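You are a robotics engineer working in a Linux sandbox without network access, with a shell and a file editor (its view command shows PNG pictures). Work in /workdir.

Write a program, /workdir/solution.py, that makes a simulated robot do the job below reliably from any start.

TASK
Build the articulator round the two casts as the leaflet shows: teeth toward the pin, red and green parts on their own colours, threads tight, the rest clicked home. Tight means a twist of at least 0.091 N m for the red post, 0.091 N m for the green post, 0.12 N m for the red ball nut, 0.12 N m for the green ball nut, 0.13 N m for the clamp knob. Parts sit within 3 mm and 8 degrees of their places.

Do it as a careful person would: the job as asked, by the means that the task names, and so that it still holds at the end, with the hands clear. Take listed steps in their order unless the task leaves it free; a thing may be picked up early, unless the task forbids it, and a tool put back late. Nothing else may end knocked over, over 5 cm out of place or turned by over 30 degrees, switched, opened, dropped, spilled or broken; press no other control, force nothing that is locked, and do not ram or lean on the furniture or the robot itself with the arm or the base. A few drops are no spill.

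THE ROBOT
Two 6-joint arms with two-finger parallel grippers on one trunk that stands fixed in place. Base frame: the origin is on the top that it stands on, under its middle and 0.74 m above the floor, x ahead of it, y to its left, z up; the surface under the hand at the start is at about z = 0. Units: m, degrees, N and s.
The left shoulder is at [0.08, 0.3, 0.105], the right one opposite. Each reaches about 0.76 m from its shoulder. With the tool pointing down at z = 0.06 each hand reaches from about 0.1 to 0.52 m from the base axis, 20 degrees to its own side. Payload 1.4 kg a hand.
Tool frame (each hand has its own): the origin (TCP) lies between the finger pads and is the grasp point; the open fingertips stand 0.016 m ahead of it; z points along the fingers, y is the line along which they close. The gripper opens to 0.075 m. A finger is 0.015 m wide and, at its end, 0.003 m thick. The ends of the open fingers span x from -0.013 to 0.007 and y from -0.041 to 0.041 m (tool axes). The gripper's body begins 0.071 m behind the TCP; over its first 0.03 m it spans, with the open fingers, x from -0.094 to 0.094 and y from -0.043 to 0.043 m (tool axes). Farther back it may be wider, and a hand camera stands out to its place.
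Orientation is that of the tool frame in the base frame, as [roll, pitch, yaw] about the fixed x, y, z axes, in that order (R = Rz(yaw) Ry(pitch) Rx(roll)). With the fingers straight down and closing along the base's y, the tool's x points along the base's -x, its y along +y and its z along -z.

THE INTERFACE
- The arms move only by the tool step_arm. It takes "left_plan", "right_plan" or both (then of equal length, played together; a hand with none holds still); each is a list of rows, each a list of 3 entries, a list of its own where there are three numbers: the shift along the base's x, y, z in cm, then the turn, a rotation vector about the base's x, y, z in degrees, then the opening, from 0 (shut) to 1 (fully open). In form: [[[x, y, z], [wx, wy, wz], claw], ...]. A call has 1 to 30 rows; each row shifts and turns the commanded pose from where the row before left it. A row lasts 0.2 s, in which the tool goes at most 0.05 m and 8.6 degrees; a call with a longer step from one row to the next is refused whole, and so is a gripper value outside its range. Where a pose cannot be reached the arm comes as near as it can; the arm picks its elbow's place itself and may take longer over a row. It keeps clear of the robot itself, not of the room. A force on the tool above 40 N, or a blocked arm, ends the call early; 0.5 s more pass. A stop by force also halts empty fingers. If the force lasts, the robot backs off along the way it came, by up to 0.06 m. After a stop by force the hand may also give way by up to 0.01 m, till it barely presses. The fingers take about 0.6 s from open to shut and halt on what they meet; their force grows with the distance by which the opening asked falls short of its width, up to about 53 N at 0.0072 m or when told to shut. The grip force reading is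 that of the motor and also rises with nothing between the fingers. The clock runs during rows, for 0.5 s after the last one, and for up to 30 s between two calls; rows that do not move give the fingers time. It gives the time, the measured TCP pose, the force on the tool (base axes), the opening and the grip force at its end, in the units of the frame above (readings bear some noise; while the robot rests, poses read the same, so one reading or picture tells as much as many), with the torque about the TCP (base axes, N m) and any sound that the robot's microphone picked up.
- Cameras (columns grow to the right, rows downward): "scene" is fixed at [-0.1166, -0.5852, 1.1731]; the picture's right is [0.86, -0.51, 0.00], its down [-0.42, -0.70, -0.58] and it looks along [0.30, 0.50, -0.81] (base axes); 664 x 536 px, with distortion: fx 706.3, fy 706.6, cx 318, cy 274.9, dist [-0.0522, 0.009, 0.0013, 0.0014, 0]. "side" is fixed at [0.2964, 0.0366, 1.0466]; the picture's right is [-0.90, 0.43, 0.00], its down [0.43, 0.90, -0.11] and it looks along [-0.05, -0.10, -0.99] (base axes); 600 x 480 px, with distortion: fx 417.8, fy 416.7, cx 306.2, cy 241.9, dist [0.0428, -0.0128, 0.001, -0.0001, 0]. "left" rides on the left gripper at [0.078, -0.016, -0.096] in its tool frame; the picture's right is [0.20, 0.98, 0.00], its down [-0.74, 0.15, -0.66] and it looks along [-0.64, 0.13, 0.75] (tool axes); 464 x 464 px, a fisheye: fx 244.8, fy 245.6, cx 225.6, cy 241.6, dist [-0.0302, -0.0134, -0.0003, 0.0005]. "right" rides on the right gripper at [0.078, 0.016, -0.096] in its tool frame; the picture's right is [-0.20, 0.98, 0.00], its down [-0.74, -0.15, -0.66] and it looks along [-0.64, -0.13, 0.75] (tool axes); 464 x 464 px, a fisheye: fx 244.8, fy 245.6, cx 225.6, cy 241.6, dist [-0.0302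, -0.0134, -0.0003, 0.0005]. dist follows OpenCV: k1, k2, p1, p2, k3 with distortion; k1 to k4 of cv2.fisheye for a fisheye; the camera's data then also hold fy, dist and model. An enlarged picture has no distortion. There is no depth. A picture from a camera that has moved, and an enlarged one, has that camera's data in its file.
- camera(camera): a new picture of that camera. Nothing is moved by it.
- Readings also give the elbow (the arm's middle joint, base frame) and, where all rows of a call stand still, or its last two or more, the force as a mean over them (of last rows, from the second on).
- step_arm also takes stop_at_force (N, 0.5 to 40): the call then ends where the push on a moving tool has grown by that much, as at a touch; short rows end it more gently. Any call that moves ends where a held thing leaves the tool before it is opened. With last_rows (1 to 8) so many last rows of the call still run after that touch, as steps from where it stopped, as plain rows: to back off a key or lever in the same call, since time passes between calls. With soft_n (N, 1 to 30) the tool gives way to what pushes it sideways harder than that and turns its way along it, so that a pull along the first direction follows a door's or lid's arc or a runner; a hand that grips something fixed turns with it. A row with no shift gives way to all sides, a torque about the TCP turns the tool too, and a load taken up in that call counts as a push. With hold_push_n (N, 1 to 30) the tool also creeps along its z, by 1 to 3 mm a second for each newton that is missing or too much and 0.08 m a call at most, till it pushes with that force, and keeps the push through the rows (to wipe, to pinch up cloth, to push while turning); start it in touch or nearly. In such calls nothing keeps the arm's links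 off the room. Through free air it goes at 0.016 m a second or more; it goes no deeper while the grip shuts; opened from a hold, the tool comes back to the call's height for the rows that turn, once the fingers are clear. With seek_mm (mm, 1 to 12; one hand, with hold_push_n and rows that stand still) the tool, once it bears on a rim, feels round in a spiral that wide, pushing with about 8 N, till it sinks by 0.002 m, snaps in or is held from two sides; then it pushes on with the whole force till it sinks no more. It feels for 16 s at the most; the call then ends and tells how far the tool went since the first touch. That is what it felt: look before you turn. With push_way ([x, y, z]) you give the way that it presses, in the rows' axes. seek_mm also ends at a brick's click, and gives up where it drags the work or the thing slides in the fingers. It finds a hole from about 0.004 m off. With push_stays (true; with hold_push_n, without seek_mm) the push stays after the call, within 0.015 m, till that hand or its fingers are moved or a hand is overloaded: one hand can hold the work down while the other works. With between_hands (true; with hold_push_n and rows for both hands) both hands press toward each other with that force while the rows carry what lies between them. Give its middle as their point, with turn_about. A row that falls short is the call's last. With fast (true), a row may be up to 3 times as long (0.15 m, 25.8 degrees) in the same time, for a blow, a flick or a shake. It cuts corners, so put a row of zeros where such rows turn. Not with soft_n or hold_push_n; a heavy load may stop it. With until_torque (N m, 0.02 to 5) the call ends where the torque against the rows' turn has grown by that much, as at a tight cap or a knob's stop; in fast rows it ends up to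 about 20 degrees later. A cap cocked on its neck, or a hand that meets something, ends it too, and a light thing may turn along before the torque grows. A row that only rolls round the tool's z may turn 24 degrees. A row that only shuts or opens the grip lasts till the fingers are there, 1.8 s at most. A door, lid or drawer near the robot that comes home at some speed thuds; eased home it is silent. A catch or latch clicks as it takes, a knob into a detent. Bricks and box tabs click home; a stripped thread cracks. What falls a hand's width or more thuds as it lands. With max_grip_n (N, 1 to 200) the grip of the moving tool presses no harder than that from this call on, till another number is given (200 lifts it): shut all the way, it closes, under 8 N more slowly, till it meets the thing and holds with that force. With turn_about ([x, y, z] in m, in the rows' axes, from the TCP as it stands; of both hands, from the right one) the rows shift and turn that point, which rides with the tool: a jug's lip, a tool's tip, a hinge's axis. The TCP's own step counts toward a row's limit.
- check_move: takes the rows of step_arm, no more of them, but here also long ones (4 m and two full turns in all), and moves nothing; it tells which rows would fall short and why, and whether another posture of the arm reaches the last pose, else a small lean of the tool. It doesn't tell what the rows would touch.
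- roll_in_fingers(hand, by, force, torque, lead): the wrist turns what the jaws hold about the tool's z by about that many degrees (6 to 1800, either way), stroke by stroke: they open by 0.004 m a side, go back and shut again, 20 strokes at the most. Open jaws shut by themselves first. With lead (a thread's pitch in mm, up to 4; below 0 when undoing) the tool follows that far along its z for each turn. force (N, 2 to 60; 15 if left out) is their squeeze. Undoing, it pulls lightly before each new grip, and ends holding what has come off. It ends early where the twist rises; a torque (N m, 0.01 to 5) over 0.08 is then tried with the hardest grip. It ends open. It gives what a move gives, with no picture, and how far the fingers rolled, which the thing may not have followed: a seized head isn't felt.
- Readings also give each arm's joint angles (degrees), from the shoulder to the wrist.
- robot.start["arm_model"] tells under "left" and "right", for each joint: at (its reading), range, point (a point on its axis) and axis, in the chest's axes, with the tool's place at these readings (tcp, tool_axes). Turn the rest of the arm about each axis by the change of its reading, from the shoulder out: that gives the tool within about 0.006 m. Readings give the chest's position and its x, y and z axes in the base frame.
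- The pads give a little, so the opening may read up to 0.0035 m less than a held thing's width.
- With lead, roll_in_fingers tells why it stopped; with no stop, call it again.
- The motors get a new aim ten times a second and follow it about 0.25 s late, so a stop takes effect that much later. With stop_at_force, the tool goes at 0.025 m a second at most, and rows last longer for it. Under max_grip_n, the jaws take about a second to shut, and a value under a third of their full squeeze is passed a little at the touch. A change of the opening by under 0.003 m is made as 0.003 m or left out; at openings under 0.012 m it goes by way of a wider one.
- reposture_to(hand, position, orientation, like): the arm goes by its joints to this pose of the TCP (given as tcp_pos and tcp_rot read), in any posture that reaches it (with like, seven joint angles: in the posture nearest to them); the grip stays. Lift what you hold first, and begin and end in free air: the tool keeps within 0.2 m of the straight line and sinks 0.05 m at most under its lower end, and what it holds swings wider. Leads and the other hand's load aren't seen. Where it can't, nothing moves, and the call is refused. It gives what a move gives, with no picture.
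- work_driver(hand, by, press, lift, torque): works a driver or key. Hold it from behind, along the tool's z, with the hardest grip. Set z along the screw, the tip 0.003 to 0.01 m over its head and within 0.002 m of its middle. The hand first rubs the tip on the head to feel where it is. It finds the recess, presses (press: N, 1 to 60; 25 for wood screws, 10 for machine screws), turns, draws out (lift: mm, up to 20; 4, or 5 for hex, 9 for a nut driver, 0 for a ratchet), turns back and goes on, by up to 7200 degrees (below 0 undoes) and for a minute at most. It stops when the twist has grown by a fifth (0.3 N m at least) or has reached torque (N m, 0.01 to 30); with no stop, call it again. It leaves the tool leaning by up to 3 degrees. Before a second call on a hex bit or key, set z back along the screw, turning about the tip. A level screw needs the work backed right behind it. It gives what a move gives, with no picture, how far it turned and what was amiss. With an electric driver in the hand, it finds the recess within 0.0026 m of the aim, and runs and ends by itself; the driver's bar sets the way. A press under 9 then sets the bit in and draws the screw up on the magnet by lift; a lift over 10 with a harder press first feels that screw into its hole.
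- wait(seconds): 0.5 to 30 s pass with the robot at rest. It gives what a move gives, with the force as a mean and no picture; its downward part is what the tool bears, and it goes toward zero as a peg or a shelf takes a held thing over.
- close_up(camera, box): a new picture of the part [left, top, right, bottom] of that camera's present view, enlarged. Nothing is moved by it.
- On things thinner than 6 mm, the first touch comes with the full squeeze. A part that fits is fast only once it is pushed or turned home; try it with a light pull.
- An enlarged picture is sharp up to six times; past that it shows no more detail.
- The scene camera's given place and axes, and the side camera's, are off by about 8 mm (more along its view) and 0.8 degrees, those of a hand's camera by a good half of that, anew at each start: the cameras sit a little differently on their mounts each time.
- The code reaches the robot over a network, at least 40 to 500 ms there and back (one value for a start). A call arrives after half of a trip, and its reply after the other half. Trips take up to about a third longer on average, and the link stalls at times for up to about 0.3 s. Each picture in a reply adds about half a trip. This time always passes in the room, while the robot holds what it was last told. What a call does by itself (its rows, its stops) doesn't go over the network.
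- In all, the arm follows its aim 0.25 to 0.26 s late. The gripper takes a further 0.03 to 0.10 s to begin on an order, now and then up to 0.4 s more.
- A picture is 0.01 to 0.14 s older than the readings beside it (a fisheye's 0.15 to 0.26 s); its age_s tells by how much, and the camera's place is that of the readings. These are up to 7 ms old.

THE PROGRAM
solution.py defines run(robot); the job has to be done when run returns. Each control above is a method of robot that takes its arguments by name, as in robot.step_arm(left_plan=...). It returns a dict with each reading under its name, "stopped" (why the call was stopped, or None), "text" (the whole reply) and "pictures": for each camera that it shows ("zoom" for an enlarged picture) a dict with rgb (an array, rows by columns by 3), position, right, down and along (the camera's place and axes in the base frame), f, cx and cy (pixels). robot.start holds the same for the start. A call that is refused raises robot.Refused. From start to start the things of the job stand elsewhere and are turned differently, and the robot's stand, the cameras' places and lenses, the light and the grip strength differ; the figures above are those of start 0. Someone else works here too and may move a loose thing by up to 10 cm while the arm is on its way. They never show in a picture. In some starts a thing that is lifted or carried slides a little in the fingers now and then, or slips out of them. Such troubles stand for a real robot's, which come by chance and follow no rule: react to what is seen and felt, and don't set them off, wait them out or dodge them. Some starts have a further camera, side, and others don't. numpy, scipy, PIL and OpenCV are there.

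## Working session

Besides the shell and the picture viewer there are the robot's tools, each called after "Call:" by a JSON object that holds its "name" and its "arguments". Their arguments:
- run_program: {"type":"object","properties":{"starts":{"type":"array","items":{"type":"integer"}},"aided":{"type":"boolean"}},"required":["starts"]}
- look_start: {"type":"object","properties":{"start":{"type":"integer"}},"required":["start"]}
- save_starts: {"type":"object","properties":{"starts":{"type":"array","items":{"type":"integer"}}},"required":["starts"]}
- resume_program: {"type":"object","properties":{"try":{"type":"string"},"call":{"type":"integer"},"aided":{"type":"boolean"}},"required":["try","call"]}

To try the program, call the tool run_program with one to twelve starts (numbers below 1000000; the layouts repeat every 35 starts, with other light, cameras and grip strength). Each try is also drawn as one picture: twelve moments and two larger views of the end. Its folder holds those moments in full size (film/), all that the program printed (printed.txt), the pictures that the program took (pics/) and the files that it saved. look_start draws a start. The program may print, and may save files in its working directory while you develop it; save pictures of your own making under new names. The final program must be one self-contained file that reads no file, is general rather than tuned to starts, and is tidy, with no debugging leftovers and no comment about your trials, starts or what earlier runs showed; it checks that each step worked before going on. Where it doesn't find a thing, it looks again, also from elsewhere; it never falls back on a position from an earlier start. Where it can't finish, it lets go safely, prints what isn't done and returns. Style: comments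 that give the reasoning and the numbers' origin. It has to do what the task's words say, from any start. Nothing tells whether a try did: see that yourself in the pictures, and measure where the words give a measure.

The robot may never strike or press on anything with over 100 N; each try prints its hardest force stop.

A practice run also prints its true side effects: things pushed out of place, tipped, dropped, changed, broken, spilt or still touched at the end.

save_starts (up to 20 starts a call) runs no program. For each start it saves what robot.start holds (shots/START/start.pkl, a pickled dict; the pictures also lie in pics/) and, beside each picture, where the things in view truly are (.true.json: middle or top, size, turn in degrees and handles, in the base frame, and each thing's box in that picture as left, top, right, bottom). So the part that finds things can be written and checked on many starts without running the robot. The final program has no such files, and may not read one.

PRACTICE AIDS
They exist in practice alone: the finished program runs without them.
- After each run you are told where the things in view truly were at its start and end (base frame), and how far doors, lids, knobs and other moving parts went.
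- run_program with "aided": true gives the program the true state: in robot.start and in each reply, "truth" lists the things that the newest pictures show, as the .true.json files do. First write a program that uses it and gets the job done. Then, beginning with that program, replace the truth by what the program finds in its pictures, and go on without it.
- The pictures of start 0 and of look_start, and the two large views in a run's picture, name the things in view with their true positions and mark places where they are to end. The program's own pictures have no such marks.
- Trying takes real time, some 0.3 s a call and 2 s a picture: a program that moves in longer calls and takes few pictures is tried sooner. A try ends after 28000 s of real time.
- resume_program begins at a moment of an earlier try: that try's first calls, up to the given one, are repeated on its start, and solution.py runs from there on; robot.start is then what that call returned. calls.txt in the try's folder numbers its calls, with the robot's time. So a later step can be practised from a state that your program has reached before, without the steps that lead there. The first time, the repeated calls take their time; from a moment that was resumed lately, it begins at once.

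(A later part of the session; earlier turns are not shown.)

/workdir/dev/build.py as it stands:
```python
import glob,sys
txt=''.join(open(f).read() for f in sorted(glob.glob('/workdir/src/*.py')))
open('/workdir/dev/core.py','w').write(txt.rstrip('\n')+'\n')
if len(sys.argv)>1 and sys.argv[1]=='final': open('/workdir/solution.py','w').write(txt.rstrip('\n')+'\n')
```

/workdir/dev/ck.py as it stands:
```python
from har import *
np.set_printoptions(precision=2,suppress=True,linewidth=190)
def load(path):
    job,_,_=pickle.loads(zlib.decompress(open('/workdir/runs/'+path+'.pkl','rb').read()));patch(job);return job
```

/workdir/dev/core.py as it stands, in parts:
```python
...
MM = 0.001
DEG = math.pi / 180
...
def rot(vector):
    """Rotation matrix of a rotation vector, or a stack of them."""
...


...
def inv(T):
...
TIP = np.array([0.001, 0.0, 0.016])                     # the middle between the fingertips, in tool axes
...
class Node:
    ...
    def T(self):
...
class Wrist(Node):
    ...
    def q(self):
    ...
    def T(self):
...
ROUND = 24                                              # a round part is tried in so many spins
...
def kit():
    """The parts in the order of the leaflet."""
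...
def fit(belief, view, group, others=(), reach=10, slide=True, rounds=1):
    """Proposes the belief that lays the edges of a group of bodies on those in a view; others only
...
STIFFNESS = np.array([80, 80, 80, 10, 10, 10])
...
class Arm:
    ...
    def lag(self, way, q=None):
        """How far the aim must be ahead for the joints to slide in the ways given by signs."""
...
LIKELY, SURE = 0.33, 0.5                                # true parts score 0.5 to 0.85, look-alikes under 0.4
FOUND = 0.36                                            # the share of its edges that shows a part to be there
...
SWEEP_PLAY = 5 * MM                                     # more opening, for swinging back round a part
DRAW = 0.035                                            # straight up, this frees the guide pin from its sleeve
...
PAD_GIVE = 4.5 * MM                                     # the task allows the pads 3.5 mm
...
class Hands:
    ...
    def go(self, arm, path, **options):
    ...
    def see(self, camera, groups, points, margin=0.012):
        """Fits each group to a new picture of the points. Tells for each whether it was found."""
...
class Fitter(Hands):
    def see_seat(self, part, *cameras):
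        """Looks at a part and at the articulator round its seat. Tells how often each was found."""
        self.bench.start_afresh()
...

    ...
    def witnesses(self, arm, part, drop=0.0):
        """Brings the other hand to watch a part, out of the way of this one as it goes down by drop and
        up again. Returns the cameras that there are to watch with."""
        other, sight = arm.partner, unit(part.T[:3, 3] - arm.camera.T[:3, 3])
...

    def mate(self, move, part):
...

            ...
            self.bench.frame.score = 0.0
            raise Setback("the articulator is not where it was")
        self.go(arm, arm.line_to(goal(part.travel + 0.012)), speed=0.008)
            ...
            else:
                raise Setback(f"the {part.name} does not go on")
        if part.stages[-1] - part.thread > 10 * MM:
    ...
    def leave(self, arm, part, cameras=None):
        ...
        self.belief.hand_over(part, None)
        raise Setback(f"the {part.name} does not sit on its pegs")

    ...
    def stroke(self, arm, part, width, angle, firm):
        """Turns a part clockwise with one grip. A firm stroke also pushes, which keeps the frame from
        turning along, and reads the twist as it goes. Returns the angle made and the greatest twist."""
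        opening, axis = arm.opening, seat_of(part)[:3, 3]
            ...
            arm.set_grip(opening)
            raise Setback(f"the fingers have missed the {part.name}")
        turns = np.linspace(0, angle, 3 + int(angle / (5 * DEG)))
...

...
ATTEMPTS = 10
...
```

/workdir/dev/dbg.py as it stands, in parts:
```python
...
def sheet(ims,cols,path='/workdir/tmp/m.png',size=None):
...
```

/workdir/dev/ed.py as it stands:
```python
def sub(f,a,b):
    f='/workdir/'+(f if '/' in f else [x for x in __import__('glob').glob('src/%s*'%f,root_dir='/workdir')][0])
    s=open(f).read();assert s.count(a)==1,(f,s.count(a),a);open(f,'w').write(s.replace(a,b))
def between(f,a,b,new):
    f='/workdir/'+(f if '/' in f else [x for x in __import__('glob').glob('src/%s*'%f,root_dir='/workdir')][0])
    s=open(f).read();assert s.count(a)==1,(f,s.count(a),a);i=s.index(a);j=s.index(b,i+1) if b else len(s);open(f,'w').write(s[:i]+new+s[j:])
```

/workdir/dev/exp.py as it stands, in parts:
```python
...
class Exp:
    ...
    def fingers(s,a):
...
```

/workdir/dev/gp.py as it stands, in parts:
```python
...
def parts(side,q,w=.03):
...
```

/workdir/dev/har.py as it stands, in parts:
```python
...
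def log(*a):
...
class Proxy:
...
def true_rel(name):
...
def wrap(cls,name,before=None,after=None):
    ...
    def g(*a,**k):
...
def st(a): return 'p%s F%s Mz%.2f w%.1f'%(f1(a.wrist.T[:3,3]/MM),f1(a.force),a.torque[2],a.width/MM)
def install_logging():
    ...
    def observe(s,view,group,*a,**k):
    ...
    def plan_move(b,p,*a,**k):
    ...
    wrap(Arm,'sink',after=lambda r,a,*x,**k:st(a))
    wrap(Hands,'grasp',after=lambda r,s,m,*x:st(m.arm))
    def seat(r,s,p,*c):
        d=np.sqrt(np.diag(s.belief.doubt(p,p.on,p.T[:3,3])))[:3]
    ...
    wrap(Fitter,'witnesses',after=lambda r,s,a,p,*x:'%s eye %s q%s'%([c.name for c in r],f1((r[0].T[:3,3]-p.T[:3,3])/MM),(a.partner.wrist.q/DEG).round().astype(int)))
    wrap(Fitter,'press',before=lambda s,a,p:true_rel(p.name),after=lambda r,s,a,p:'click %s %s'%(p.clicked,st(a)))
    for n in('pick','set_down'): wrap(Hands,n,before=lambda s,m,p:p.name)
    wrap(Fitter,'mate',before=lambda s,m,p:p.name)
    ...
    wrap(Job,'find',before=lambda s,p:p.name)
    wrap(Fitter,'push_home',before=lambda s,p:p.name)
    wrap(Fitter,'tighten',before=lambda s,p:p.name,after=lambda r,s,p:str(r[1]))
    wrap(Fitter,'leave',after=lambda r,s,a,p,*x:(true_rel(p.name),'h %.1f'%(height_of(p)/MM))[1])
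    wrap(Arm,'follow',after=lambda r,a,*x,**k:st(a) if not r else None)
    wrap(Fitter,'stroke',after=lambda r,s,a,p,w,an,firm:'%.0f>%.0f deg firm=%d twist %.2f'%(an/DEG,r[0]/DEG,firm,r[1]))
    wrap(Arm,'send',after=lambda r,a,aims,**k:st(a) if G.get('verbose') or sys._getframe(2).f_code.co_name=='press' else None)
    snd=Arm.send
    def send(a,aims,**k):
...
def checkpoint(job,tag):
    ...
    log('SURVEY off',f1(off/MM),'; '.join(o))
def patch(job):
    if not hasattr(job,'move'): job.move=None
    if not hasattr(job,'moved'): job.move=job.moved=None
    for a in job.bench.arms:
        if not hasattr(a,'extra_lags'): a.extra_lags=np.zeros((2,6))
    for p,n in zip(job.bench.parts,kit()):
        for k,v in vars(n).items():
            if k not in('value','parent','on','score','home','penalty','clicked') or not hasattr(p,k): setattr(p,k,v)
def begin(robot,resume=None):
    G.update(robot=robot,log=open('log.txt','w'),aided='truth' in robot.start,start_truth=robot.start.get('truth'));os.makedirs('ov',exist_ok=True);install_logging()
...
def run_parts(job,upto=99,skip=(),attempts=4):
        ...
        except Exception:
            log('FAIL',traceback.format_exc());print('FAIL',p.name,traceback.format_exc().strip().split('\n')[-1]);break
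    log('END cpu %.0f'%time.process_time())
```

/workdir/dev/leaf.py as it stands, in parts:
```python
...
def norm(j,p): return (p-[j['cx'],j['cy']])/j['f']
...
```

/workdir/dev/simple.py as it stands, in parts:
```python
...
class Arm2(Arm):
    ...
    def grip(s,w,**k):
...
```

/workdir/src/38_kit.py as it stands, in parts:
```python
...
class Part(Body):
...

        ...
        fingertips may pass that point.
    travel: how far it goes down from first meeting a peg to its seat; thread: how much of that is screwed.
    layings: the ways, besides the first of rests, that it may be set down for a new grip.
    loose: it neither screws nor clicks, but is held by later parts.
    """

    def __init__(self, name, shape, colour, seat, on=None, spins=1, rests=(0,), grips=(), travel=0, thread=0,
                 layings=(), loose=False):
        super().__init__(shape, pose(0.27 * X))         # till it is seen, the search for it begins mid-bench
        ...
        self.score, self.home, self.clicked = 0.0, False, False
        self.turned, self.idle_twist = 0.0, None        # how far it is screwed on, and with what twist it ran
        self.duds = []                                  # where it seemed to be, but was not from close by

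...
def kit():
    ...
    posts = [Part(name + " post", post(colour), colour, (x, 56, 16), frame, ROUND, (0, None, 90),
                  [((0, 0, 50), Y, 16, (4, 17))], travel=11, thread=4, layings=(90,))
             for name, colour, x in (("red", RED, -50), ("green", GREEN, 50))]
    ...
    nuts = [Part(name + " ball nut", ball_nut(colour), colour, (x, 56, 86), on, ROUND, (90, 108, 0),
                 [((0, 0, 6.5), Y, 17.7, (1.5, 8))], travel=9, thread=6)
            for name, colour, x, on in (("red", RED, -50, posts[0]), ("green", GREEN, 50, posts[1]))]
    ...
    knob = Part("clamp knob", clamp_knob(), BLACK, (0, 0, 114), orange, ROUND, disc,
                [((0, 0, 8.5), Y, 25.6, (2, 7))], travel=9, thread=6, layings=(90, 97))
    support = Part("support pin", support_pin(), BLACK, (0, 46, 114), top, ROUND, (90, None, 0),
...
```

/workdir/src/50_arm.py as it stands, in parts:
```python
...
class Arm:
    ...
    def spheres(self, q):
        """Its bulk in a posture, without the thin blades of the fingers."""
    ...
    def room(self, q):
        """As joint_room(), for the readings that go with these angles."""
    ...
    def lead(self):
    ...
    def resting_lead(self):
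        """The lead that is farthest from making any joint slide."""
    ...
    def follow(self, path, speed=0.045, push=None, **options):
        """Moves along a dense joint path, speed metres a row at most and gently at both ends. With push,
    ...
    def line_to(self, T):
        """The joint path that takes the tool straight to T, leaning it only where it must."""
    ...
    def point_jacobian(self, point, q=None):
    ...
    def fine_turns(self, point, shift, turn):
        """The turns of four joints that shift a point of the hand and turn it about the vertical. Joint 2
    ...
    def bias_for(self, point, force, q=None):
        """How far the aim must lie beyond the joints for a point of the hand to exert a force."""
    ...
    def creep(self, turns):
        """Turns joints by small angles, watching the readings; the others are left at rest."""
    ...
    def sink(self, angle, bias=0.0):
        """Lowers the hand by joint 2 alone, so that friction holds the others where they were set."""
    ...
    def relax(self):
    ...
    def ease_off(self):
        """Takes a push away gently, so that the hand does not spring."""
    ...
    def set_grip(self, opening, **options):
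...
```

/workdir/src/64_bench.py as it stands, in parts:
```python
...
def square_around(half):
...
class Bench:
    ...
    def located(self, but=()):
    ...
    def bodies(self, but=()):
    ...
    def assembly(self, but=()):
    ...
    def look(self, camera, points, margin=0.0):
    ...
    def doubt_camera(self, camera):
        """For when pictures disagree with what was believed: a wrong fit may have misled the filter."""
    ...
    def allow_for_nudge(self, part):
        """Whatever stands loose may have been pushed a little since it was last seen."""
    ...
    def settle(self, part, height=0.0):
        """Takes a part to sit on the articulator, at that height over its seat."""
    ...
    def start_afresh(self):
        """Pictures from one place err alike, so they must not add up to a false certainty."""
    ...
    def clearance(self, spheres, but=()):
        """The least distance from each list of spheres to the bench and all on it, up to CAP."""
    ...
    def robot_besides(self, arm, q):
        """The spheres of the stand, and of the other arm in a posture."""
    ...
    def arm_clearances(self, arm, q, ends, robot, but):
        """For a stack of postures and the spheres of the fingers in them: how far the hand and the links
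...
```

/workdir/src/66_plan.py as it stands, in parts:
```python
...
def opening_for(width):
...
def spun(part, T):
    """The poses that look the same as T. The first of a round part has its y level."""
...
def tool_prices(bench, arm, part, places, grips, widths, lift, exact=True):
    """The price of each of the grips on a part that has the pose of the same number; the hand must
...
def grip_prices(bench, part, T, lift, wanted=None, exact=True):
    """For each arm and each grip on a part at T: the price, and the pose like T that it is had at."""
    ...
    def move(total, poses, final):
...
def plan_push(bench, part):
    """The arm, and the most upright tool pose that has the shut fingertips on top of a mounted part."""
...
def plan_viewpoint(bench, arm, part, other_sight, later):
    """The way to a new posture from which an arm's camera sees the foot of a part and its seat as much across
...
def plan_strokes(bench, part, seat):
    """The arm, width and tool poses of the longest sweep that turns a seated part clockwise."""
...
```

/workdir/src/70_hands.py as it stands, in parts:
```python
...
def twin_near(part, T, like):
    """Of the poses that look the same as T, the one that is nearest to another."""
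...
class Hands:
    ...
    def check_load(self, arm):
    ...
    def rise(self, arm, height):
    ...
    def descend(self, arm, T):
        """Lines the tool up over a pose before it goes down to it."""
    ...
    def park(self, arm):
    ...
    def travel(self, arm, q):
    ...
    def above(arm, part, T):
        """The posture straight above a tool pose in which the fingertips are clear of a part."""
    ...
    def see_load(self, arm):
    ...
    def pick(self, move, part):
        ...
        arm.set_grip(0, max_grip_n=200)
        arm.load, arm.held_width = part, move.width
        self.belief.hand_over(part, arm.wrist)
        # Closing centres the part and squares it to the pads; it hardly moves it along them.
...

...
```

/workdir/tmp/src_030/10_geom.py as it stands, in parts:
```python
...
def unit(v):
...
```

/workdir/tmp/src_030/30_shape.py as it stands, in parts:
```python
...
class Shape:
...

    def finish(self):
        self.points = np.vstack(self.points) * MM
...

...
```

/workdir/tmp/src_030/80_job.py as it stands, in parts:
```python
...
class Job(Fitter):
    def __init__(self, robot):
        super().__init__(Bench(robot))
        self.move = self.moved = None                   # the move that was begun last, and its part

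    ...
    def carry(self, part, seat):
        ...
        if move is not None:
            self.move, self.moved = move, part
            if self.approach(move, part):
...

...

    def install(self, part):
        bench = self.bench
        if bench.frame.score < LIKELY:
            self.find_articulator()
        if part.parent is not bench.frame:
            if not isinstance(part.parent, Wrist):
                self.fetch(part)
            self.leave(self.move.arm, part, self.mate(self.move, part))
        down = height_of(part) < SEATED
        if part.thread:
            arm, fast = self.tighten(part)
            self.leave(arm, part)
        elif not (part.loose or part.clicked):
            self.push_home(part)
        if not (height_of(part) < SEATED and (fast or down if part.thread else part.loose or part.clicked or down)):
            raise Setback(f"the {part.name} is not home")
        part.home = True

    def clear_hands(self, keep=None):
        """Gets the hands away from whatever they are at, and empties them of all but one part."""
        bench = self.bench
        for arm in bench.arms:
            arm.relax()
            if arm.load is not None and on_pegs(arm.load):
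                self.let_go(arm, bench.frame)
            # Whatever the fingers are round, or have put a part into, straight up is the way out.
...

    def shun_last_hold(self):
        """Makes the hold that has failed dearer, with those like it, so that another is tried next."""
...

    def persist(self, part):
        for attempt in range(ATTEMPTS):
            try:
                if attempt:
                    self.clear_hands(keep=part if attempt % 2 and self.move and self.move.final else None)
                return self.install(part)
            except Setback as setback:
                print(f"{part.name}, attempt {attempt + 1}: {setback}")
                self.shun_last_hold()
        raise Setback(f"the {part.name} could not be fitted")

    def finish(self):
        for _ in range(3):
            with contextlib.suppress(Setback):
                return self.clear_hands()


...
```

```bash
cd /workdir; cat > src/74_fit.py <<'EOF'


# ======================================================================================
# Fitting parts to the articulator. A peg's chamfer forgives 1.3 mm, and one camera is less sure than
# that along its line of sight, so the idle hand watches from the side.
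# ======================================================================================

SEATED = 2.6 * MM                                       # the task allows 3 mm
CLICK_FORCES = 6 * np.arange(1, 7)                      # N: the task's push fits take up to about 25
PITCH = 1 * MM                                          # a post takes four turns for its 4 mm
PAD_FRICTION = 0.46                                     # from the torque at which a gripped post slips
RUNNING_GRIP = 14                                       # N: twice what turns a free thread without slip
SLIPPING_TWIST = 0.5                                    # N m: a firm grip gives way here, and spares the thread
IDLE_TWIST, TWIST_MARGIN = 0.2, 0.08                    # N m: the most that friction feigns, and twice its noise
FIRM_STROKE = 40 * DEG


def seat_of(part):
    return part.on.T @ inv(part.on.seat) @ part.seat


def height_of(part):
    return part.T[2, 3] - seat_of(part)[2, 3]


def on_pegs(part):
    return (part.on.home and np.linalg.norm((part.T - seat_of(part))[:2, 3]) < 2.5 * MM and part.T[2, 2] > 0.98
            and -3 * MM < height_of(part) < part.stages[-1] - 1 * MM)


def turns_left(part):
    return part.thread / PITCH * 2 * math.pi - part.turned


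class Fitter(Hands):
    def see_seat(self, part, *cameras):
        """Looks at a part and at the articulator round its seat. Tells how often each was found."""
        self.bench.start_afresh()
        self.belief.loosen(part, 0.6 * SLIDE if isinstance(part.parent, Wrist) else np.repeat([1.5 * MM, 1 * DEG], 3))
        found = []
        for camera in cameras:
            seat = seat_of(part)[:3, 3]
            points = np.vstack([apply(part.T, part.shape.hull).clip(seat - 0.07, seat + 0.07),
                                part.T[:3, 3] + square_around(0.025), seat + square_around(0.035) - 0.02 * Z])
            found.append(self.see(camera, [self.bench.assembly([part]), [part]], points))
        return np.sum(found, 0)[::-1]

    def see_mounted(self, arm, part):
        self.bench.start_afresh()
        self.bench.settle(part, height_of(part))
        points = np.vstack([apply(part.T, part.shape.hull), seat_of(part)[:3, 3] + square_around(0.03)])
        return self.see(arm.camera, [self.bench.assembly([part]) + [part]], points)[0]

    def see_articulator(self, camera, screw=None):
        """A wide look, for when the camera has just come or the frame may have been pushed, or have been
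        dragged clockwise round a screw. Tells whether it was found."""
        bench, frame = self.bench, self.bench.frame
        before, pivot = frame.value, (screw or frame).T[:3, 3]

        def share_at(turn):
            frame.value = pose(pivot, rot(Z * turn * DEG)) @ shifted(before, -pivot)
            found, count = fit(self.belief, view, bench.assembly(), bench.bodies(), rounds=2).sum(0)
            self.belief.reject()
            return found / (count + 5) - 0.001 * abs(turn)
        for attempt in range(1 if screw else 0, 3):
            bench.allow_for_nudge(frame)
            view = bench.look(camera, np.vstack([apply(part.T, part.shape.hull) for part in bench.assembly()]), 0.015)
            if view is None:
                break
            least = FOUND + 0.02 if attempt else SURE
            if attempt:
                share_at(max((0, 6, -6, -12, -18, -24, -30)[:7 if screw else 4], key=share_at))
            if (bench.observe(view, bench.assembly(), least, rounds=2) or 0) >= least:
                return True
            frame.value = before
            if attempt:
                bench.doubt_camera(camera)
        return False

    def need_articulator(self, *cameras):
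        """No hand goes down to the articulator, and nothing is judged by it, unless it has been seen."""
        if not any(self.see_articulator(camera) for camera in cameras):
            self.bench.frame.score = 0.0
            raise Setback("the articulator is not where it was")

    def witnesses(self, arm, part, drop=0.0):
        """Brings the other hand to watch a part, out of the way of this one as it goes down by drop and
        up again. Returns the cameras that there are to watch with."""
        other, sight = arm.partner, unit(part.T[:3, 3] - arm.camera.T[:3, 3])
        later = [inverse_leaning(arm.side, shifted(arm.wrist.T, Z * rise)) for rise in (-drop, -drop / 2, 0, 0.04)]
        later = np.vstack([spheres(q) for q in later if not np.isnan(q).any() for spheres in (arm.spheres, arm.ends)])
        for _ in range(3):
            path = plan_viewpoint(self.bench, other, part, sight, later)
            if path is None:
                break
            self.go(other, path)
            other.relax()
            if self.see_articulator(other.camera) and self.see_seat(part, other.camera).all():
                return [other.camera, arm.camera]
            other.shunned.append(other.wrist.q)
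        return [other.camera, arm.camera, *self.bench.fixed]

    def mate(self, move, part):
        """Brings a held part down over its pegs as far as it goes, and leaves it there. Returns the cameras."""
        arm = move.arm

        def goal(height, offset=0.0):
            return shifted(twin_near(part, seat_of(part), move.place @ part.value), Z * height + offset) @ inv(part.value)

        def watch():
            if not self.see_seat(part, *cameras)[1]:
                self.need_articulator(*cameras)
        self.travel(arm, inverse_leaning(arm.side, goal(part.travel + 0.025)))
        self.see_load(arm)
        self.need_articulator(arm.camera, *self.bench.fixed)
        self.descend(arm, goal(part.travel + 0.012))
        cameras = self.witnesses(arm, part, part.travel + 0.012)
        watch()
        clicks = arm.clicks
        for stage in part.stages:
            # Twice where the pictures say, and then round about that place.
            for offset in at_height(np.vstack([np.zeros((2, 2)), circle(1.3 * MM, 5)]), 0):
                angle = self.close_in(arm, lambda: goal(stage, offset), part.value[:3, 3], watch, 0.45 * MM,
                                      0.0 if part.spins == ROUND else 0.7 * part.shape.radius)
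                foot = part.T[:3, 3]
                arm.sink(angle - min(stage - part.thread, 7 * MM) / arm.point_jacobian(foot)[2, 1], arm.bias_for(foot, -3 * Z))
                self.check_load(arm)
                watch()
                if arm.clicks > clicks or height_of(part) < stage - 1.5 * MM:
                    break
                self.rise(arm, 0.008)
                self.see_load(arm)
            else:
                raise Setback(f"the {part.name} does not go on")
        if part.stages[-1] - part.thread > 10 * MM:
            self.go(arm, arm.line_to(goal(part.thread)), speed=0.004, push=(part.T[:3, 3], -2 * Z))
        if not (part.thread or part.loose) and arm.wrist.T[2, 2] < -math.cos(20 * DEG):
            self.press(arm, part.T[:3, 3], CLICK_FORCES[:4], clicks)    # any harder, and it slides in the fingers
        arm.ease_off()
        self.let_go(arm, self.bench.frame)
        part.clicked = arm.clicks > clicks
        self.withdraw(arm, part)
        return cameras

    @staticmethod
    def press(arm, point, forces, clicks):
        """Pushes straight down at a point, harder and harder till more than so many clicks have been heard."""
        start, second = arm.wrist.reading, np.eye(6)[1]
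        for force in forces:
            aim = np.where(second, arm.wrist.reading + arm.lag(second), start + arm.resting_lead())
            aim += arm.bias_for(point, -force * Z)
            if arm.clicks > clicks or not arm.send([(aim + inverse(arm.side, arm.aim)) / 2, aim, aim]):
                break

    def check_seat(self, arm, part, highest, cameras=None):
        """Makes sure that a part sits on its pegs, no higher than that over its seat. If it does not seem
        to, it is looked at from elsewhere too before it counts as lying loose."""
        for attempt in range(4):
            if attempt == 2 or cameras is None:
                cameras = self.witnesses(arm, part)
            seen, framed = self.see_seat(part, *cameras)
            if seen and framed and on_pegs(part) and height_of(part) < highest:
                return self.bench.settle(part, max(height_of(part), 0))
            if not framed:
                self.need_articulator(*cameras)
            self.belief.loosen(part, np.repeat([3 * MM, 6 * DEG], 3))
        self.belief.hand_over(part, None)
        raise Setback(f"the {part.name} does not sit on its pegs")

    def push_home(self, part):
        """Presses on top of a part with the shut fingers. Returns the arm."""
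        arm, push = plan_push(self.bench, part)
        push = inv(seat_of(part)) @ part.T @ push
        arm.opening = 0.0
        self.travel(arm, self.above(arm, part, seat_of(part) @ push))
        self.need_articulator(arm.camera, *self.bench.fixed)
        angle = self.close_in(arm, lambda: seat_of(part) @ push, TIP, lambda: self.see_mounted(arm, part), 0.8 * MM, 0.0)
        clicks, tip = arm.clicks, apply(arm.wrist.T, TIP)
        arm.sink(angle - 2 * MM / arm.point_jacobian(tip)[2, 1], arm.bias_for(tip, -3 * Z))
        self.press(arm, apply(arm.wrist.T, TIP), CLICK_FORCES, clicks)
        arm.ease_off()
        part.clicked = arm.clicks > clicks
        self.withdraw(arm, part)
        return arm

    def stroke(self, arm, part, width, angle, push=0, limit=None):
        """Turns a part clockwise with one grip. A firm stroke also pushes, which keeps the frame from
        turning along, and reads the twist till it has twice been over a limit. Returns these readings."""
        opening, axis, twists = arm.opening, seat_of(part)[:3, 3], []
        arm.set_grip(0, max_grip_n=SLIPPING_TWIST / (PAD_FRICTION * width) if push else RUNNING_GRIP)
        if abs(arm.width - width) > PAD_GIVE:
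            arm.set_grip(opening)
            raise Setback(f"the fingers have missed the {part.name}")
        turns = np.linspace(0, angle, 2 + int(angle / (5.1 * DEG)))
        tools = pose(axis - np.outer(turns / (2 * math.pi), Z * PITCH), rot(np.outer(-turns, Z))) @ shifted(arm.wrist.T, -axis)
        path = inverse(arm.side, tools)
        last = max(1, np.cumprod(arm.room(path) > -1 * DEG).sum() - 1)
        if push:
            for last in range(1, last + 1):
                arm.follow(path[last - 1:last + 1], speed=0.012, push=(axis, -push * Z))
                # The torque that is reported takes in the friction of the big joints, and the wind-up of
                # joint 6 takes in any sideways push; their mean is good to 0.04 N m.
                wind_up = (arm.lead() - arm.bias_for(axis, -push * Z))[5]
                twists.append((arm.torque[2] + STIFFNESS[5] * wind_up) / 2)
                if np.greater(twists, limit).sum() == 2:
                    break
        else:
            arm.follow(path[:last + 1], push=(axis, 0 * Z))
        part.turned += turns[last] + difference(tools[last], arm.wrist.T)[5]
        arm.ease_off()
        arm.set_grip(opening)
        self.bench.settle(part, max(turns_left(part), 0) / (2 * math.pi) * PITCH)
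        return np.sort(twists)

    def tighten(self, part):
        """Screws a part down in strokes: a light grip runs it nearly home by the count of its turns, and a
        firm one goes on till the twist has risen by more than the task asks in two strokes on end."""
        frame = self.bench.frame
        arm, width, tools = plan_strokes(self.bench, part, seat_of(part))
        sweep = shifted(tools, -seat_of(part)[:3, 3])
        # With the fingers in the arm's plane, the friction of joints 2 and 3 does not show as a twist.
        middle = np.abs(inverse(arm.side, tools[:max(1, len(tools) - 8)])[:, 5] + FIRM_STROKE / 2).argmin()

        def tool(number):
            return shifted(sweep[number], seat_of(part)[:3, 3] + Z * max(turns_left(part), 0) / (2 * math.pi) * PITCH)

        def swing_to(number):
            """Goes round the part with open fingers, and looks to set them right again."""
            path = inverse(arm.side, shifted(tool(slice(None)), Z * MM))
            now = np.abs(path[:, 5] - arm.wrist.q[5]).argmin()
            self.go(arm, path[np.linspace(now, number, 2 + abs(number - now)).round().astype(int)], speed=0.12, fast=True)
            if self.see_mounted(arm, part):
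                here, there = apply(arm.wrist.T, TIP), apply(tool(number), TIP)
                if np.linalg.norm(there - here) > 1.5 * MM:
                    arm.creep(arm.fine_turns(here, there - here, 0) * (1, 1, 1, 1, 1, 0))
        arm.opening = float(opening_for(width + SWEEP_PLAY))
        self.travel(arm, self.above(arm, part, tool(middle)))
        self.need_articulator(arm.camera, *self.bench.fixed)
        arm.creep(self.close_in(arm, lambda: tool(middle), TIP, lambda: self.see_mounted(arm, part), 1 * MM, 0.0) * np.eye(6)[1])
        push, hard = 12, 0
        idle = min(np.median(self.stroke(arm, part, width, FIRM_STROKE, push, 2 * IDLE_TWIST)), IDLE_TWIST)
        for _ in range(60):
            if turns_left(part) > 30 * DEG:
                swing_to(0)
                self.stroke(arm, part, width, min(turns_left(part) - 20 * DEG, (len(sweep) - 1) * 5 * DEG))
        for _ in range(20):                             # two whole turns, in case the light grip has slipped
            swing_to(middle)
            heading, enough = yaw_of(frame.T), idle + part.twist + TWIST_MARGIN
            twists = self.stroke(arm, part, width, FIRM_STROKE, push, enough)
            if twists[-1] > enough - TWIST_MARGIN:
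                self.see_articulator(arm.camera, part)
            # Where the frame turns along the thread is at its end, and only a harder push gives more twist.
            dragged = wrapped(heading - yaw_of(frame.T)) > 8 * DEG
            push = min(push + 4 * dragged, 20)
            hard = hard + 1 if twists[-2:][0] > enough - 0.7 * TWIST_MARGIN * dragged else 0
            if hard == 2:
                self.withdraw(arm, part)
                frame.score *= self.see_articulator(arm.camera, part)
                return
        raise Setback(f"the {part.name} does not get tight")
EOF
python3 - <<'EOF'
import sys;sys.path.insert(0,'/workdir/dev')
from ed import *
sub('38','''        self.turned, self.idle_twist = 0.0, None        # how far it is screwed on, and with what twist it ran
''','''        self.twist, self.turned = twist, 0.0
''')
sub('38','''travel=0, thread=0,
                 layings=(), loose=False):''','''travel=0, thread=0,
                 twist=0.0, layings=(), loose=False):''')
sub('38','''thread: how much of that is screwed.
''','''thread: how much of that is screwed.
    twist: what the task asks of a thread, in N m.
''')
sub('38','travel=11, thread=4,','travel=11, thread=4, twist=0.091,')
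sub('38','travel=9, thread=6)','travel=9, thread=6, twist=0.12)')
sub('38','travel=9, thread=6, layings','travel=9, thread=6, twist=0.13, layings')
between('80','    def install(self, part):','    def clear_hands','''    def install(self, part):
        bench, cameras = self.bench, None
        if bench.frame.score < LIKELY:
            self.find_articulator()
        if part.parent is not bench.frame:
            if not isinstance(part.parent, Wrist):
                self.fetch(part)
            cameras = self.mate(self.move, part)
        arm = self.move.arm
        # A click is proof enough, and so is a part that the fingers have felt at its seat in two strokes.
        if not (part.clicked or part.turned > 1.5 * FIRM_STROKE):
            self.check_seat(arm, part, SEATED if part.loose else part.travel, cameras)
        self.park(arm.partner)
        if part.thread:
            self.tighten(part)
        elif not part.loose:
            for _ in range(2):
                arm = arm if part.clicked else self.push_home(part)
            if not part.clicked:                        # if it is down, it has been clicked home unheard
                self.check_seat(arm, part, 1.5 * MM)
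                self.park(arm.partner)
        bench.settle(part)
        part.home = True

''')
between('80','    def shun_last_hold','    def finish','''    def persist(self, part):
        for arm in self.bench.arms:
            arm.shunned.clear()
        for attempt in range(ATTEMPTS):
            try:
                if attempt:
                    self.clear_hands(keep=part if attempt % 2 and self.move and self.move.final else None)
                return self.install(part)
            except Setback as setback:
                print(f"{part.name}, attempt {attempt + 1}: {setback}")
                for arm in self.bench.arms:             # so that it is done in another way the next time
                    if np.abs(arm.wrist.q - arm.parking).max() > 20 * DEG:
                        arm.shunned.append(arm.wrist.q)
        raise Setback(f"the {part.name} could not be fitted")

''')
sub('80','self.move = self.moved = None                   # the move that was begun last, and its part','self.move = None                                # the one that was begun last')
sub('80','self.move, self.moved = move, part','self.move = move')
sub('70','''        arm.load, arm.held_width = part, move.width
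''','''        arm.load, arm.held_width, part.turned = part, move.width, 0.0
''')
# harness
sub('dev/har.py',"    wrap(Hands,'grasp',after=lambda r,s,m,*x:st(m.arm))\n","")
between('dev/har.py',"    wrap(Fitter,'press'","    for n in('pick'","""    wrap(Fitter,'see_articulator',after=lambda r,s,c,p=None:'%s %s yaw %.1f'%(c.name,r,yaw_of(s.bench.frame.T)/DEG))
""")
sub('dev/har.py',"wrap(Fitter,'push_home',before=lambda s,p:p.name)","wrap(Fitter,'push_home',before=lambda s,p:p.name,after=lambda r,s,p:'click %s'%p.clicked)")
sub('dev/har.py',"after=lambda r,s,p:str(r[1]))","after=lambda r,s,p:'turned %.0f'%(p.turned/DEG))")
sub('dev/har.py',"    wrap(Fitter,'leave',after=lambda r,s,a,p,*x:(true_rel(p.name),'h %.1f'%(height_of(p)/MM))[1])\n","    wrap(Fitter,'check_seat',before=lambda s,a,p,*x:true_rel(p.name),after=lambda r,s,a,p,*x:'h %.1f'%(height_of(p)/MM))\n    wrap(Job,'install',after=lambda r,s,p:true_rel(p.name))\n")
between('dev/har.py',"    wrap(Fitter,'stroke'","    wrap(Arm,'send'","""    wrap(Fitter,'stroke',after=lambda r,s,a,p,w,an,push=0,lim=0:'%.0f left %.0f push %d lim %.2f %s'%(an/DEG,turns_left(p)/DEG,push,lim,' '.join('%.2f'%x for x in r)))
""")
between('dev/har.py',"def patch(job)","def begin","""def patch(job):
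    for a in job.bench.arms:
        if not hasattr(a,'shunned'): a.shunned=[]
        a.parking=np.array([95 if a.side=='left' else -95,6,63,80,0,0])*DEG
    for p,n in zip(job.bench.parts,kit()):
        for k,v in vars(n).items():
            if k not in('value','parent','on','score','home','turned','clicked','duds') or not hasattr(p,k): setattr(p,k,v)
""")
sub('dev/har.py',"            log('FAIL',traceback.format_exc());","            checkpoint(job,'fail');log('FAIL',traceback.format_exc());")
sub('dev/har.py',"    log('END cpu","    job.finish();log('END cpu")
EOF
python3 dev/build.py; cd dev; python3 - <<'EOF'
from ck import *
job=load('030_start13/ck_05');B=job.bench;p=B.parts[5];print(p.name,p.T,p.score)
for a in B.arms: print(a.wrist.q/DEG)
pr,_=grip_prices(B,p,p.T,DRAW);print(np.isfinite(pr).sum(1),pr.min(1))
pr,_=grip_prices(B,p,p.T,DRAW,exact=False);print(np.isfinite(pr).sum(1),pr.min(1))
m=plan_move(B,p,seat_of(p));print(m)
c=B.room.cells(p.T[:3,3]).round().astype(int);print((B.room.heights[c[0]-12:c[0]+24:2,c[1]-20:c[1]+21:2]*1000).astype(int))
EOF
grep -n "SETBACK\|plan \|=====" ../runs/030_start13/log.txt | tail -14 | cut -c1-200
```

```text
green ball nut [[ 0.48 -0.01 -0.88  0.5 ]
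 [ 0.87 -0.04  0.48  0.22]
 [-0.04 -1.   -0.01  0.01]
 [ 0.    0.    0.    1.  ]] 0.5961791765881713
[  6.43   8.77  92.05  79.24   0.18 -97.26]
[-94.86 -25.31  94.89  79.46  -0.43   0.12]
[0 0] [inf inf]
[31  0] [0.5 inf]
None
[[  0   0   0   0   0   0   0   0   0   0   0   0   0   0   0   0   0   0   0   0   0]
 [  0   0   0   0   0   0   0   0   0   0   0   0   0   0   0   0   0   0   0   0   0]
 [  0   0   0   0   0   0   0   0   0   0   0   0   0   0   0   0   0   0   0   0   0]
 [  0   0   0   0   0   0   0   0   0   0   0   0   0   0   0   0   0   0   0   0   0]
 [  0   0   0   0   0   0   0   0   0   0   0   0   0   0   0   0   0   0   0   0   0]
 [  0   0   0   0   0   0   0   0   0   0   0   0   0   0   0   0   0   0   0   0   0]
 [  0   0   0   0   0   0   0   0   0   0   0   0   0   0   0   0   0   0   0   0   0]
 [  0   0   0   0   0   0   0   0   0   0   0   0   0   0   0   0   8   8   8  17  17]
 [  8   8   8   8   8   8   8   8   8   0   0   0   0   8   8  17  26  26  26  35  35]
 [ 26  26  26  26  26  26  26  26  26  26  26  26  26  26  26  35  43  43  43  52  52]
 [ 44  44  44  44  44  44  44  44  44  44  44  44  44  44  44  52  61  61  61  70  70]
 [ 61  61  61  61  61  61  61  61  61  61  61  61  61  61  61  70  79  79  79  87  87]
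 [ 79  79  79  79  79  79  79  79  79  79  79  79  79  79  79  88  96  96  96 105 105]
 [ 96  96  96  96  96  96  96  96  96  96  96  96  96  96  96 105 114 114 114 123 123]
 [114 114 114 114 114 114 114 114 114 114 114 114 114 114 114 123 132 132 132 140 140]
 [132 132 132 132 132 132 132 132 132 132 132 132 132 132 132 140 149 149 149 158 158]
 [149 149 149 149 149 149 149 149 149 149 149 149 149 149 149 158 167 167 167 176 176]
 [167 167 167 167 167 167 167 167 167 167 167 167 167 167 167 176 184 184 184 193 193]]
252: 748.6 plan cross bar left final=True tilt 1>0 take[-25.0 -0.0 2.4] q[  0  30  91  58   0 -70]>[-14  13  97  71   0  78] 0.3s
318: 820.5 ===== red ball nut
319: 820.5 plan red ball nut left final=True tilt 45>45 take[-0.0 2.9 3.6] q[-68 -40 160  40 -41 -61]>[ 27  19 108  67  43 -71] 0.9s
325: 829.1 SETBACK red ball nut, attempt 1: the arm was stopped
327: 835.6 plan red ball nut left final=True tilt 45>45 take[-0.0 2.9 3.6] q[-68 -38 159  40 -41 -62]>[ 27  19 107  68  43 -70] 0.9s
432:1195.0 ===== green ball nut
433:1195.0 plan green ball nut NONE 0.0s
434:1195.0 SETBACK green ball nut, attempt 1: no hand can take the green ball nut
436:1201.5 plan green ball nut NONE 0.0s
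437:1201.5 SETBACK green ball nut, attempt 2: no hand can take the green ball nut
439:1203.3 plan green ball nut NONE 0.0s
440:1203.3 SETBACK green ball nut, attempt 3: no hand can take the green ball nut
442:1205.1 plan green ball nut NONE 0.0s
443:1205.1 SETBACK green ball nut, attempt 4: no hand can take the green ball nut
```

```bash
cd /workdir/dev; cat > why.py <<'EOF'
from ck import *
def why(B,p,T,lift=DRAW,n=8):
    places=spun(p,T);g=p.grips
    for arm in B.arms:
        sp,gr=np.nonzero(np.abs(places[:,2,:3]@g.pose[:,:3,1].T)<(0.2 if p.spins==ROUND else .75))
        pr=tool_prices(B,arm,p,places[sp],g.pose[gr],g.width[gr],lift,False);k=np.flatnonzero(np.isfinite(pr));k=k[pr[k].argsort()]
        print(arm.side,len(k))
        for j in k[::max(1,len(k)//n)]:
            tool=places[sp[j]]@g.pose[gr[j]];q=inverse(arm.side,tool)[None];loc=finger_spheres(opening_for(g.width[gr[j]]));f=placed(tool,loc)[None]
            th,ro=B.arm_clearances(arm,q,f,B.robot_besides(arm,arm.partner.parking),[p])
            print(' price %.1f tilt %.0f'%(pr[j],angle_between(tool[:3,2],-Z)/DEG),(q[0]/DEG).round(),'fingers %.1f beside %.1f things %.1f robot %.1f own %.1f'%(B.clearance(f,[p])[0]/MM,min(B.clearance(f+(0,0,r,0),[p])[0] for r in(.005,.02,.04))/MM,th[0]/MM,ro[0]/MM,(p.shape.distance(apply(g.pose[gr[j]],loc[:,:3]))-loc[:,3]).min()/MM))
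if __name__=='__main__':
    job=load(sys.argv[1]);B=job.bench;p=B.parts[int(sys.argv[2])];why(B,p,p.T);print('seat');why(B,p,seat_of(p),p.travel+SHORT)
EOF
python3 why.py 030_start13/ck_05 5; python3 - <<'EOF'
import cv2,glob
im=cv2.imread('/workdir/shots/13/pics/000_scene.png');print(im.shape,glob.glob('/workdir/shots/13/pics/*.png'))
a=cv2.resize(im[40:330,150:560],None,fx=2.6,fy=2.6,interpolation=cv2.INTER_CUBIC);cv2.imwrite('/workdir/tmp/m.png',a)
EOF
```

```text
left 31
 price 0.5 tilt 8 [-11.  42.  70.  61.   2.  17.] fingers -14.0 beside -14.0 things -16.0 robot 98.7 own 5.0
 price 0.5 tilt 8 [-11.  42.  70.  60.   2.  17.] fingers -14.0 beside -14.0 things -16.0 robot 98.8 own 5.0
 price 0.6 tilt 1 [-12.  51.  55.  73.   0.  17.] fingers -14.0 beside -14.0 things -42.0 robot 100.2 own 5.2
 price 0.6 tilt 16 [-10.  34.  83.  48.   5.  18.] fingers -14.0 beside -14.0 things -16.0 robot 97.2 own 5.0
 price 0.6 tilt 1 [-12.  51.  55.  74.   0.  17.] fingers -14.0 beside -14.0 things -42.0 robot 100.2 own 5.0
 price 0.7 tilt 23 [-9. 28. 94. 36.  8. 18.] fingers -6.0 beside -6.0 things -22.9 robot 95.6 own 5.0
 price 0.7 tilt 23 [-9. 28. 94. 36.  8. 18.] fingers -10.0 beside -6.0 things -23.0 robot 95.8 own 5.0
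 price 0.9 tilt 31 [ -8.  22. 105.  24.  10.  18.] fingers 2.6 beside 6.3 things -11.6 robot 94.3 own 5.0
 price 1.2 tilt 38 [ -7.  18. 114.  12.  13.  18.] fingers 3.4 beside 8.4 things -7.9 robot 93.0 own 5.0
 price 2.4 tilt 46 [ -6.  14. 123.  -1.  16.  17.] fingers 4.1 beside 9.1 things -7.4 robot 92.0 own 5.1
 price 2.9 tilt 46 [ -6.  15. 123.  -1.  16.  17.] fingers 1.3 beside 6.3 things -8.9 robot 92.3 own 5.1
right 0
seat
left 1299
 price 0.0 tilt 0 [-12.  12.  97.  71.   0. -99.] fingers 3.6 beside 5.9 things 20.0 robot 91.3 own 5.0
 price 0.1 tilt 7 [-30.  17.  92.  73.  -7.  77.] fingers 1.9 beside 4.6 things 20.0 robot 92.8 own 5.1
 price 0.2 tilt 15 [ -4.  17.  93.  73.  15. -76.] fingers 3.8 beside 8.2 things 20.0 robot 92.9 own 5.0
 price 0.4 tilt 8 [-12.  27.  78.  81.   5. -39.] fingers -0.6 beside 4.4 things 20.0 robot 95.6 own 5.0
 price 0.8 tilt 37 [-27.  -6. 120.  35. -23. -33.] fingers -1.5 beside 2.7 things 20.0 robot 85.5 own 5.0
 price 1.3 tilt 37 [-42.  29.  88.  81. -33.  59.] fingers 3.9 beside 7.9 things 20.0 robot 96.0 own 5.1
 price 1.8 tilt 52 [-49.  13. 120.  49. -52.  87.] fingers -1.5 beside 2.2 things 20.0 robot 91.7 own 5.0
 price 2.5 tilt 52 [  10.   -5.  140.   23.   49. -118.] fingers -5.1 beside -0.7 things 0.0 robot 85.9 own 5.0
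 price 4.8 tilt 67 [ -45.   25.   97.   87.  -64. -120.] fingers 2.7 beside 7.1 things 20.0 robot 94.9 own 5.0
right 288
 price 2.6 tilt 37 [57. 48. 47. 48. -1. -1.] fingers 3.2 beside 8.0 things 20.0 robot 99.7 own 5.1
 price 3.0 tilt 45 [62. 44. 56. 40. 23. 26.] fingers 2.5 beside 7.5 things 20.0 robot 99.1 own 5.1
 price 3.3 tilt 52 [60. 34. 79. 16. 14. 11.] fingers -0.2 beside 4.8 things 20.0 robot 97.2 own 5.1
 price 3.6 tilt 60 [61. 30. 91.  1. 16. 10.] fingers 2.4 beside 6.9 things 20.0 robot 96.2 own 5.0
 price 4.0 tilt 60 [68. 42. 69. 25. 45. 36.] fingers 0.6 beside 5.6 things 20.0 robot 98.7 own 5.0
 price 4.2 tilt 45 [  72.   61.   37.   67.   43. -112.] fingers -1.2 beside 3.8 things 20.0 robot 101.3 own 5.1
 price 4.7 tilt 75 [ 51.  28. 108. -30. -21.  -6.] fingers 4.1 beside 7.8 things 9.9 robot 95.8 own 5.0
 price 4.9 tilt 75 [ 47.  33. 100. -23. -39. -13.] fingers 4.0 beside 7.2 things 8.8 robot 96.9 own 5.0
(536, 664, 3) ['/workdir/shots/13/pics/000_scene.png', '/workdir/shots/13/pics/000_left.png', '/workdir/shots/13/pics/000_right.png', '/workdir/shots/13/pics/000_side.png']
```

View /workdir/tmp/m.png

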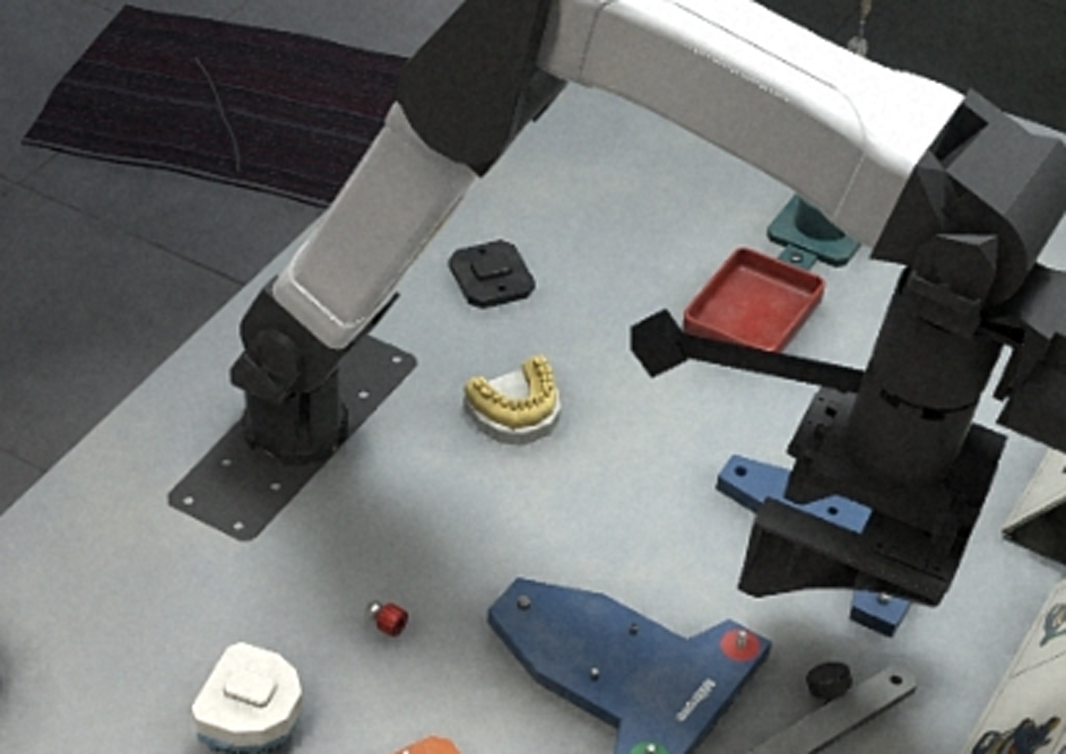

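```bash
cd /workdir/dev; python3 - <<'EOF'
from ck import *
job=load('030_start13/ck_05');B=job.bench
h=B.room.heights;im=cv2.applyColorMap(np.clip(h/0.2*255,0,255).astype(np.uint8),cv2.COLORMAP_JET);im[h==0]=200
im[B.room.outline(B.located(),0)]=(0,0,0)
im=cv2.resize(im[30:230,60:420][::-1,::-1],None,fx=3,fy=3,interpolation=cv2.INTER_NEAREST)
P=sorted(glob.glob('/workdir/runs/030_start13/pics/*_side.png'),key=lambda p:int(p.split('/')[-1].split('_')[0]));print(P[:3])
a=cv2.imread(P[1]);a=cv2.resize(a,None,fx=1.8,fy=1.8,interpolation=cv2.INTER_CUBIC)
sheet([im,a],1)
EOF
```

```text
['/workdir/runs/030_start13/pics/000_side.png', '/workdir/runs/030_start13/pics/007_side.png', '/workdir/runs/030_start13/pics/174_side.png']
```

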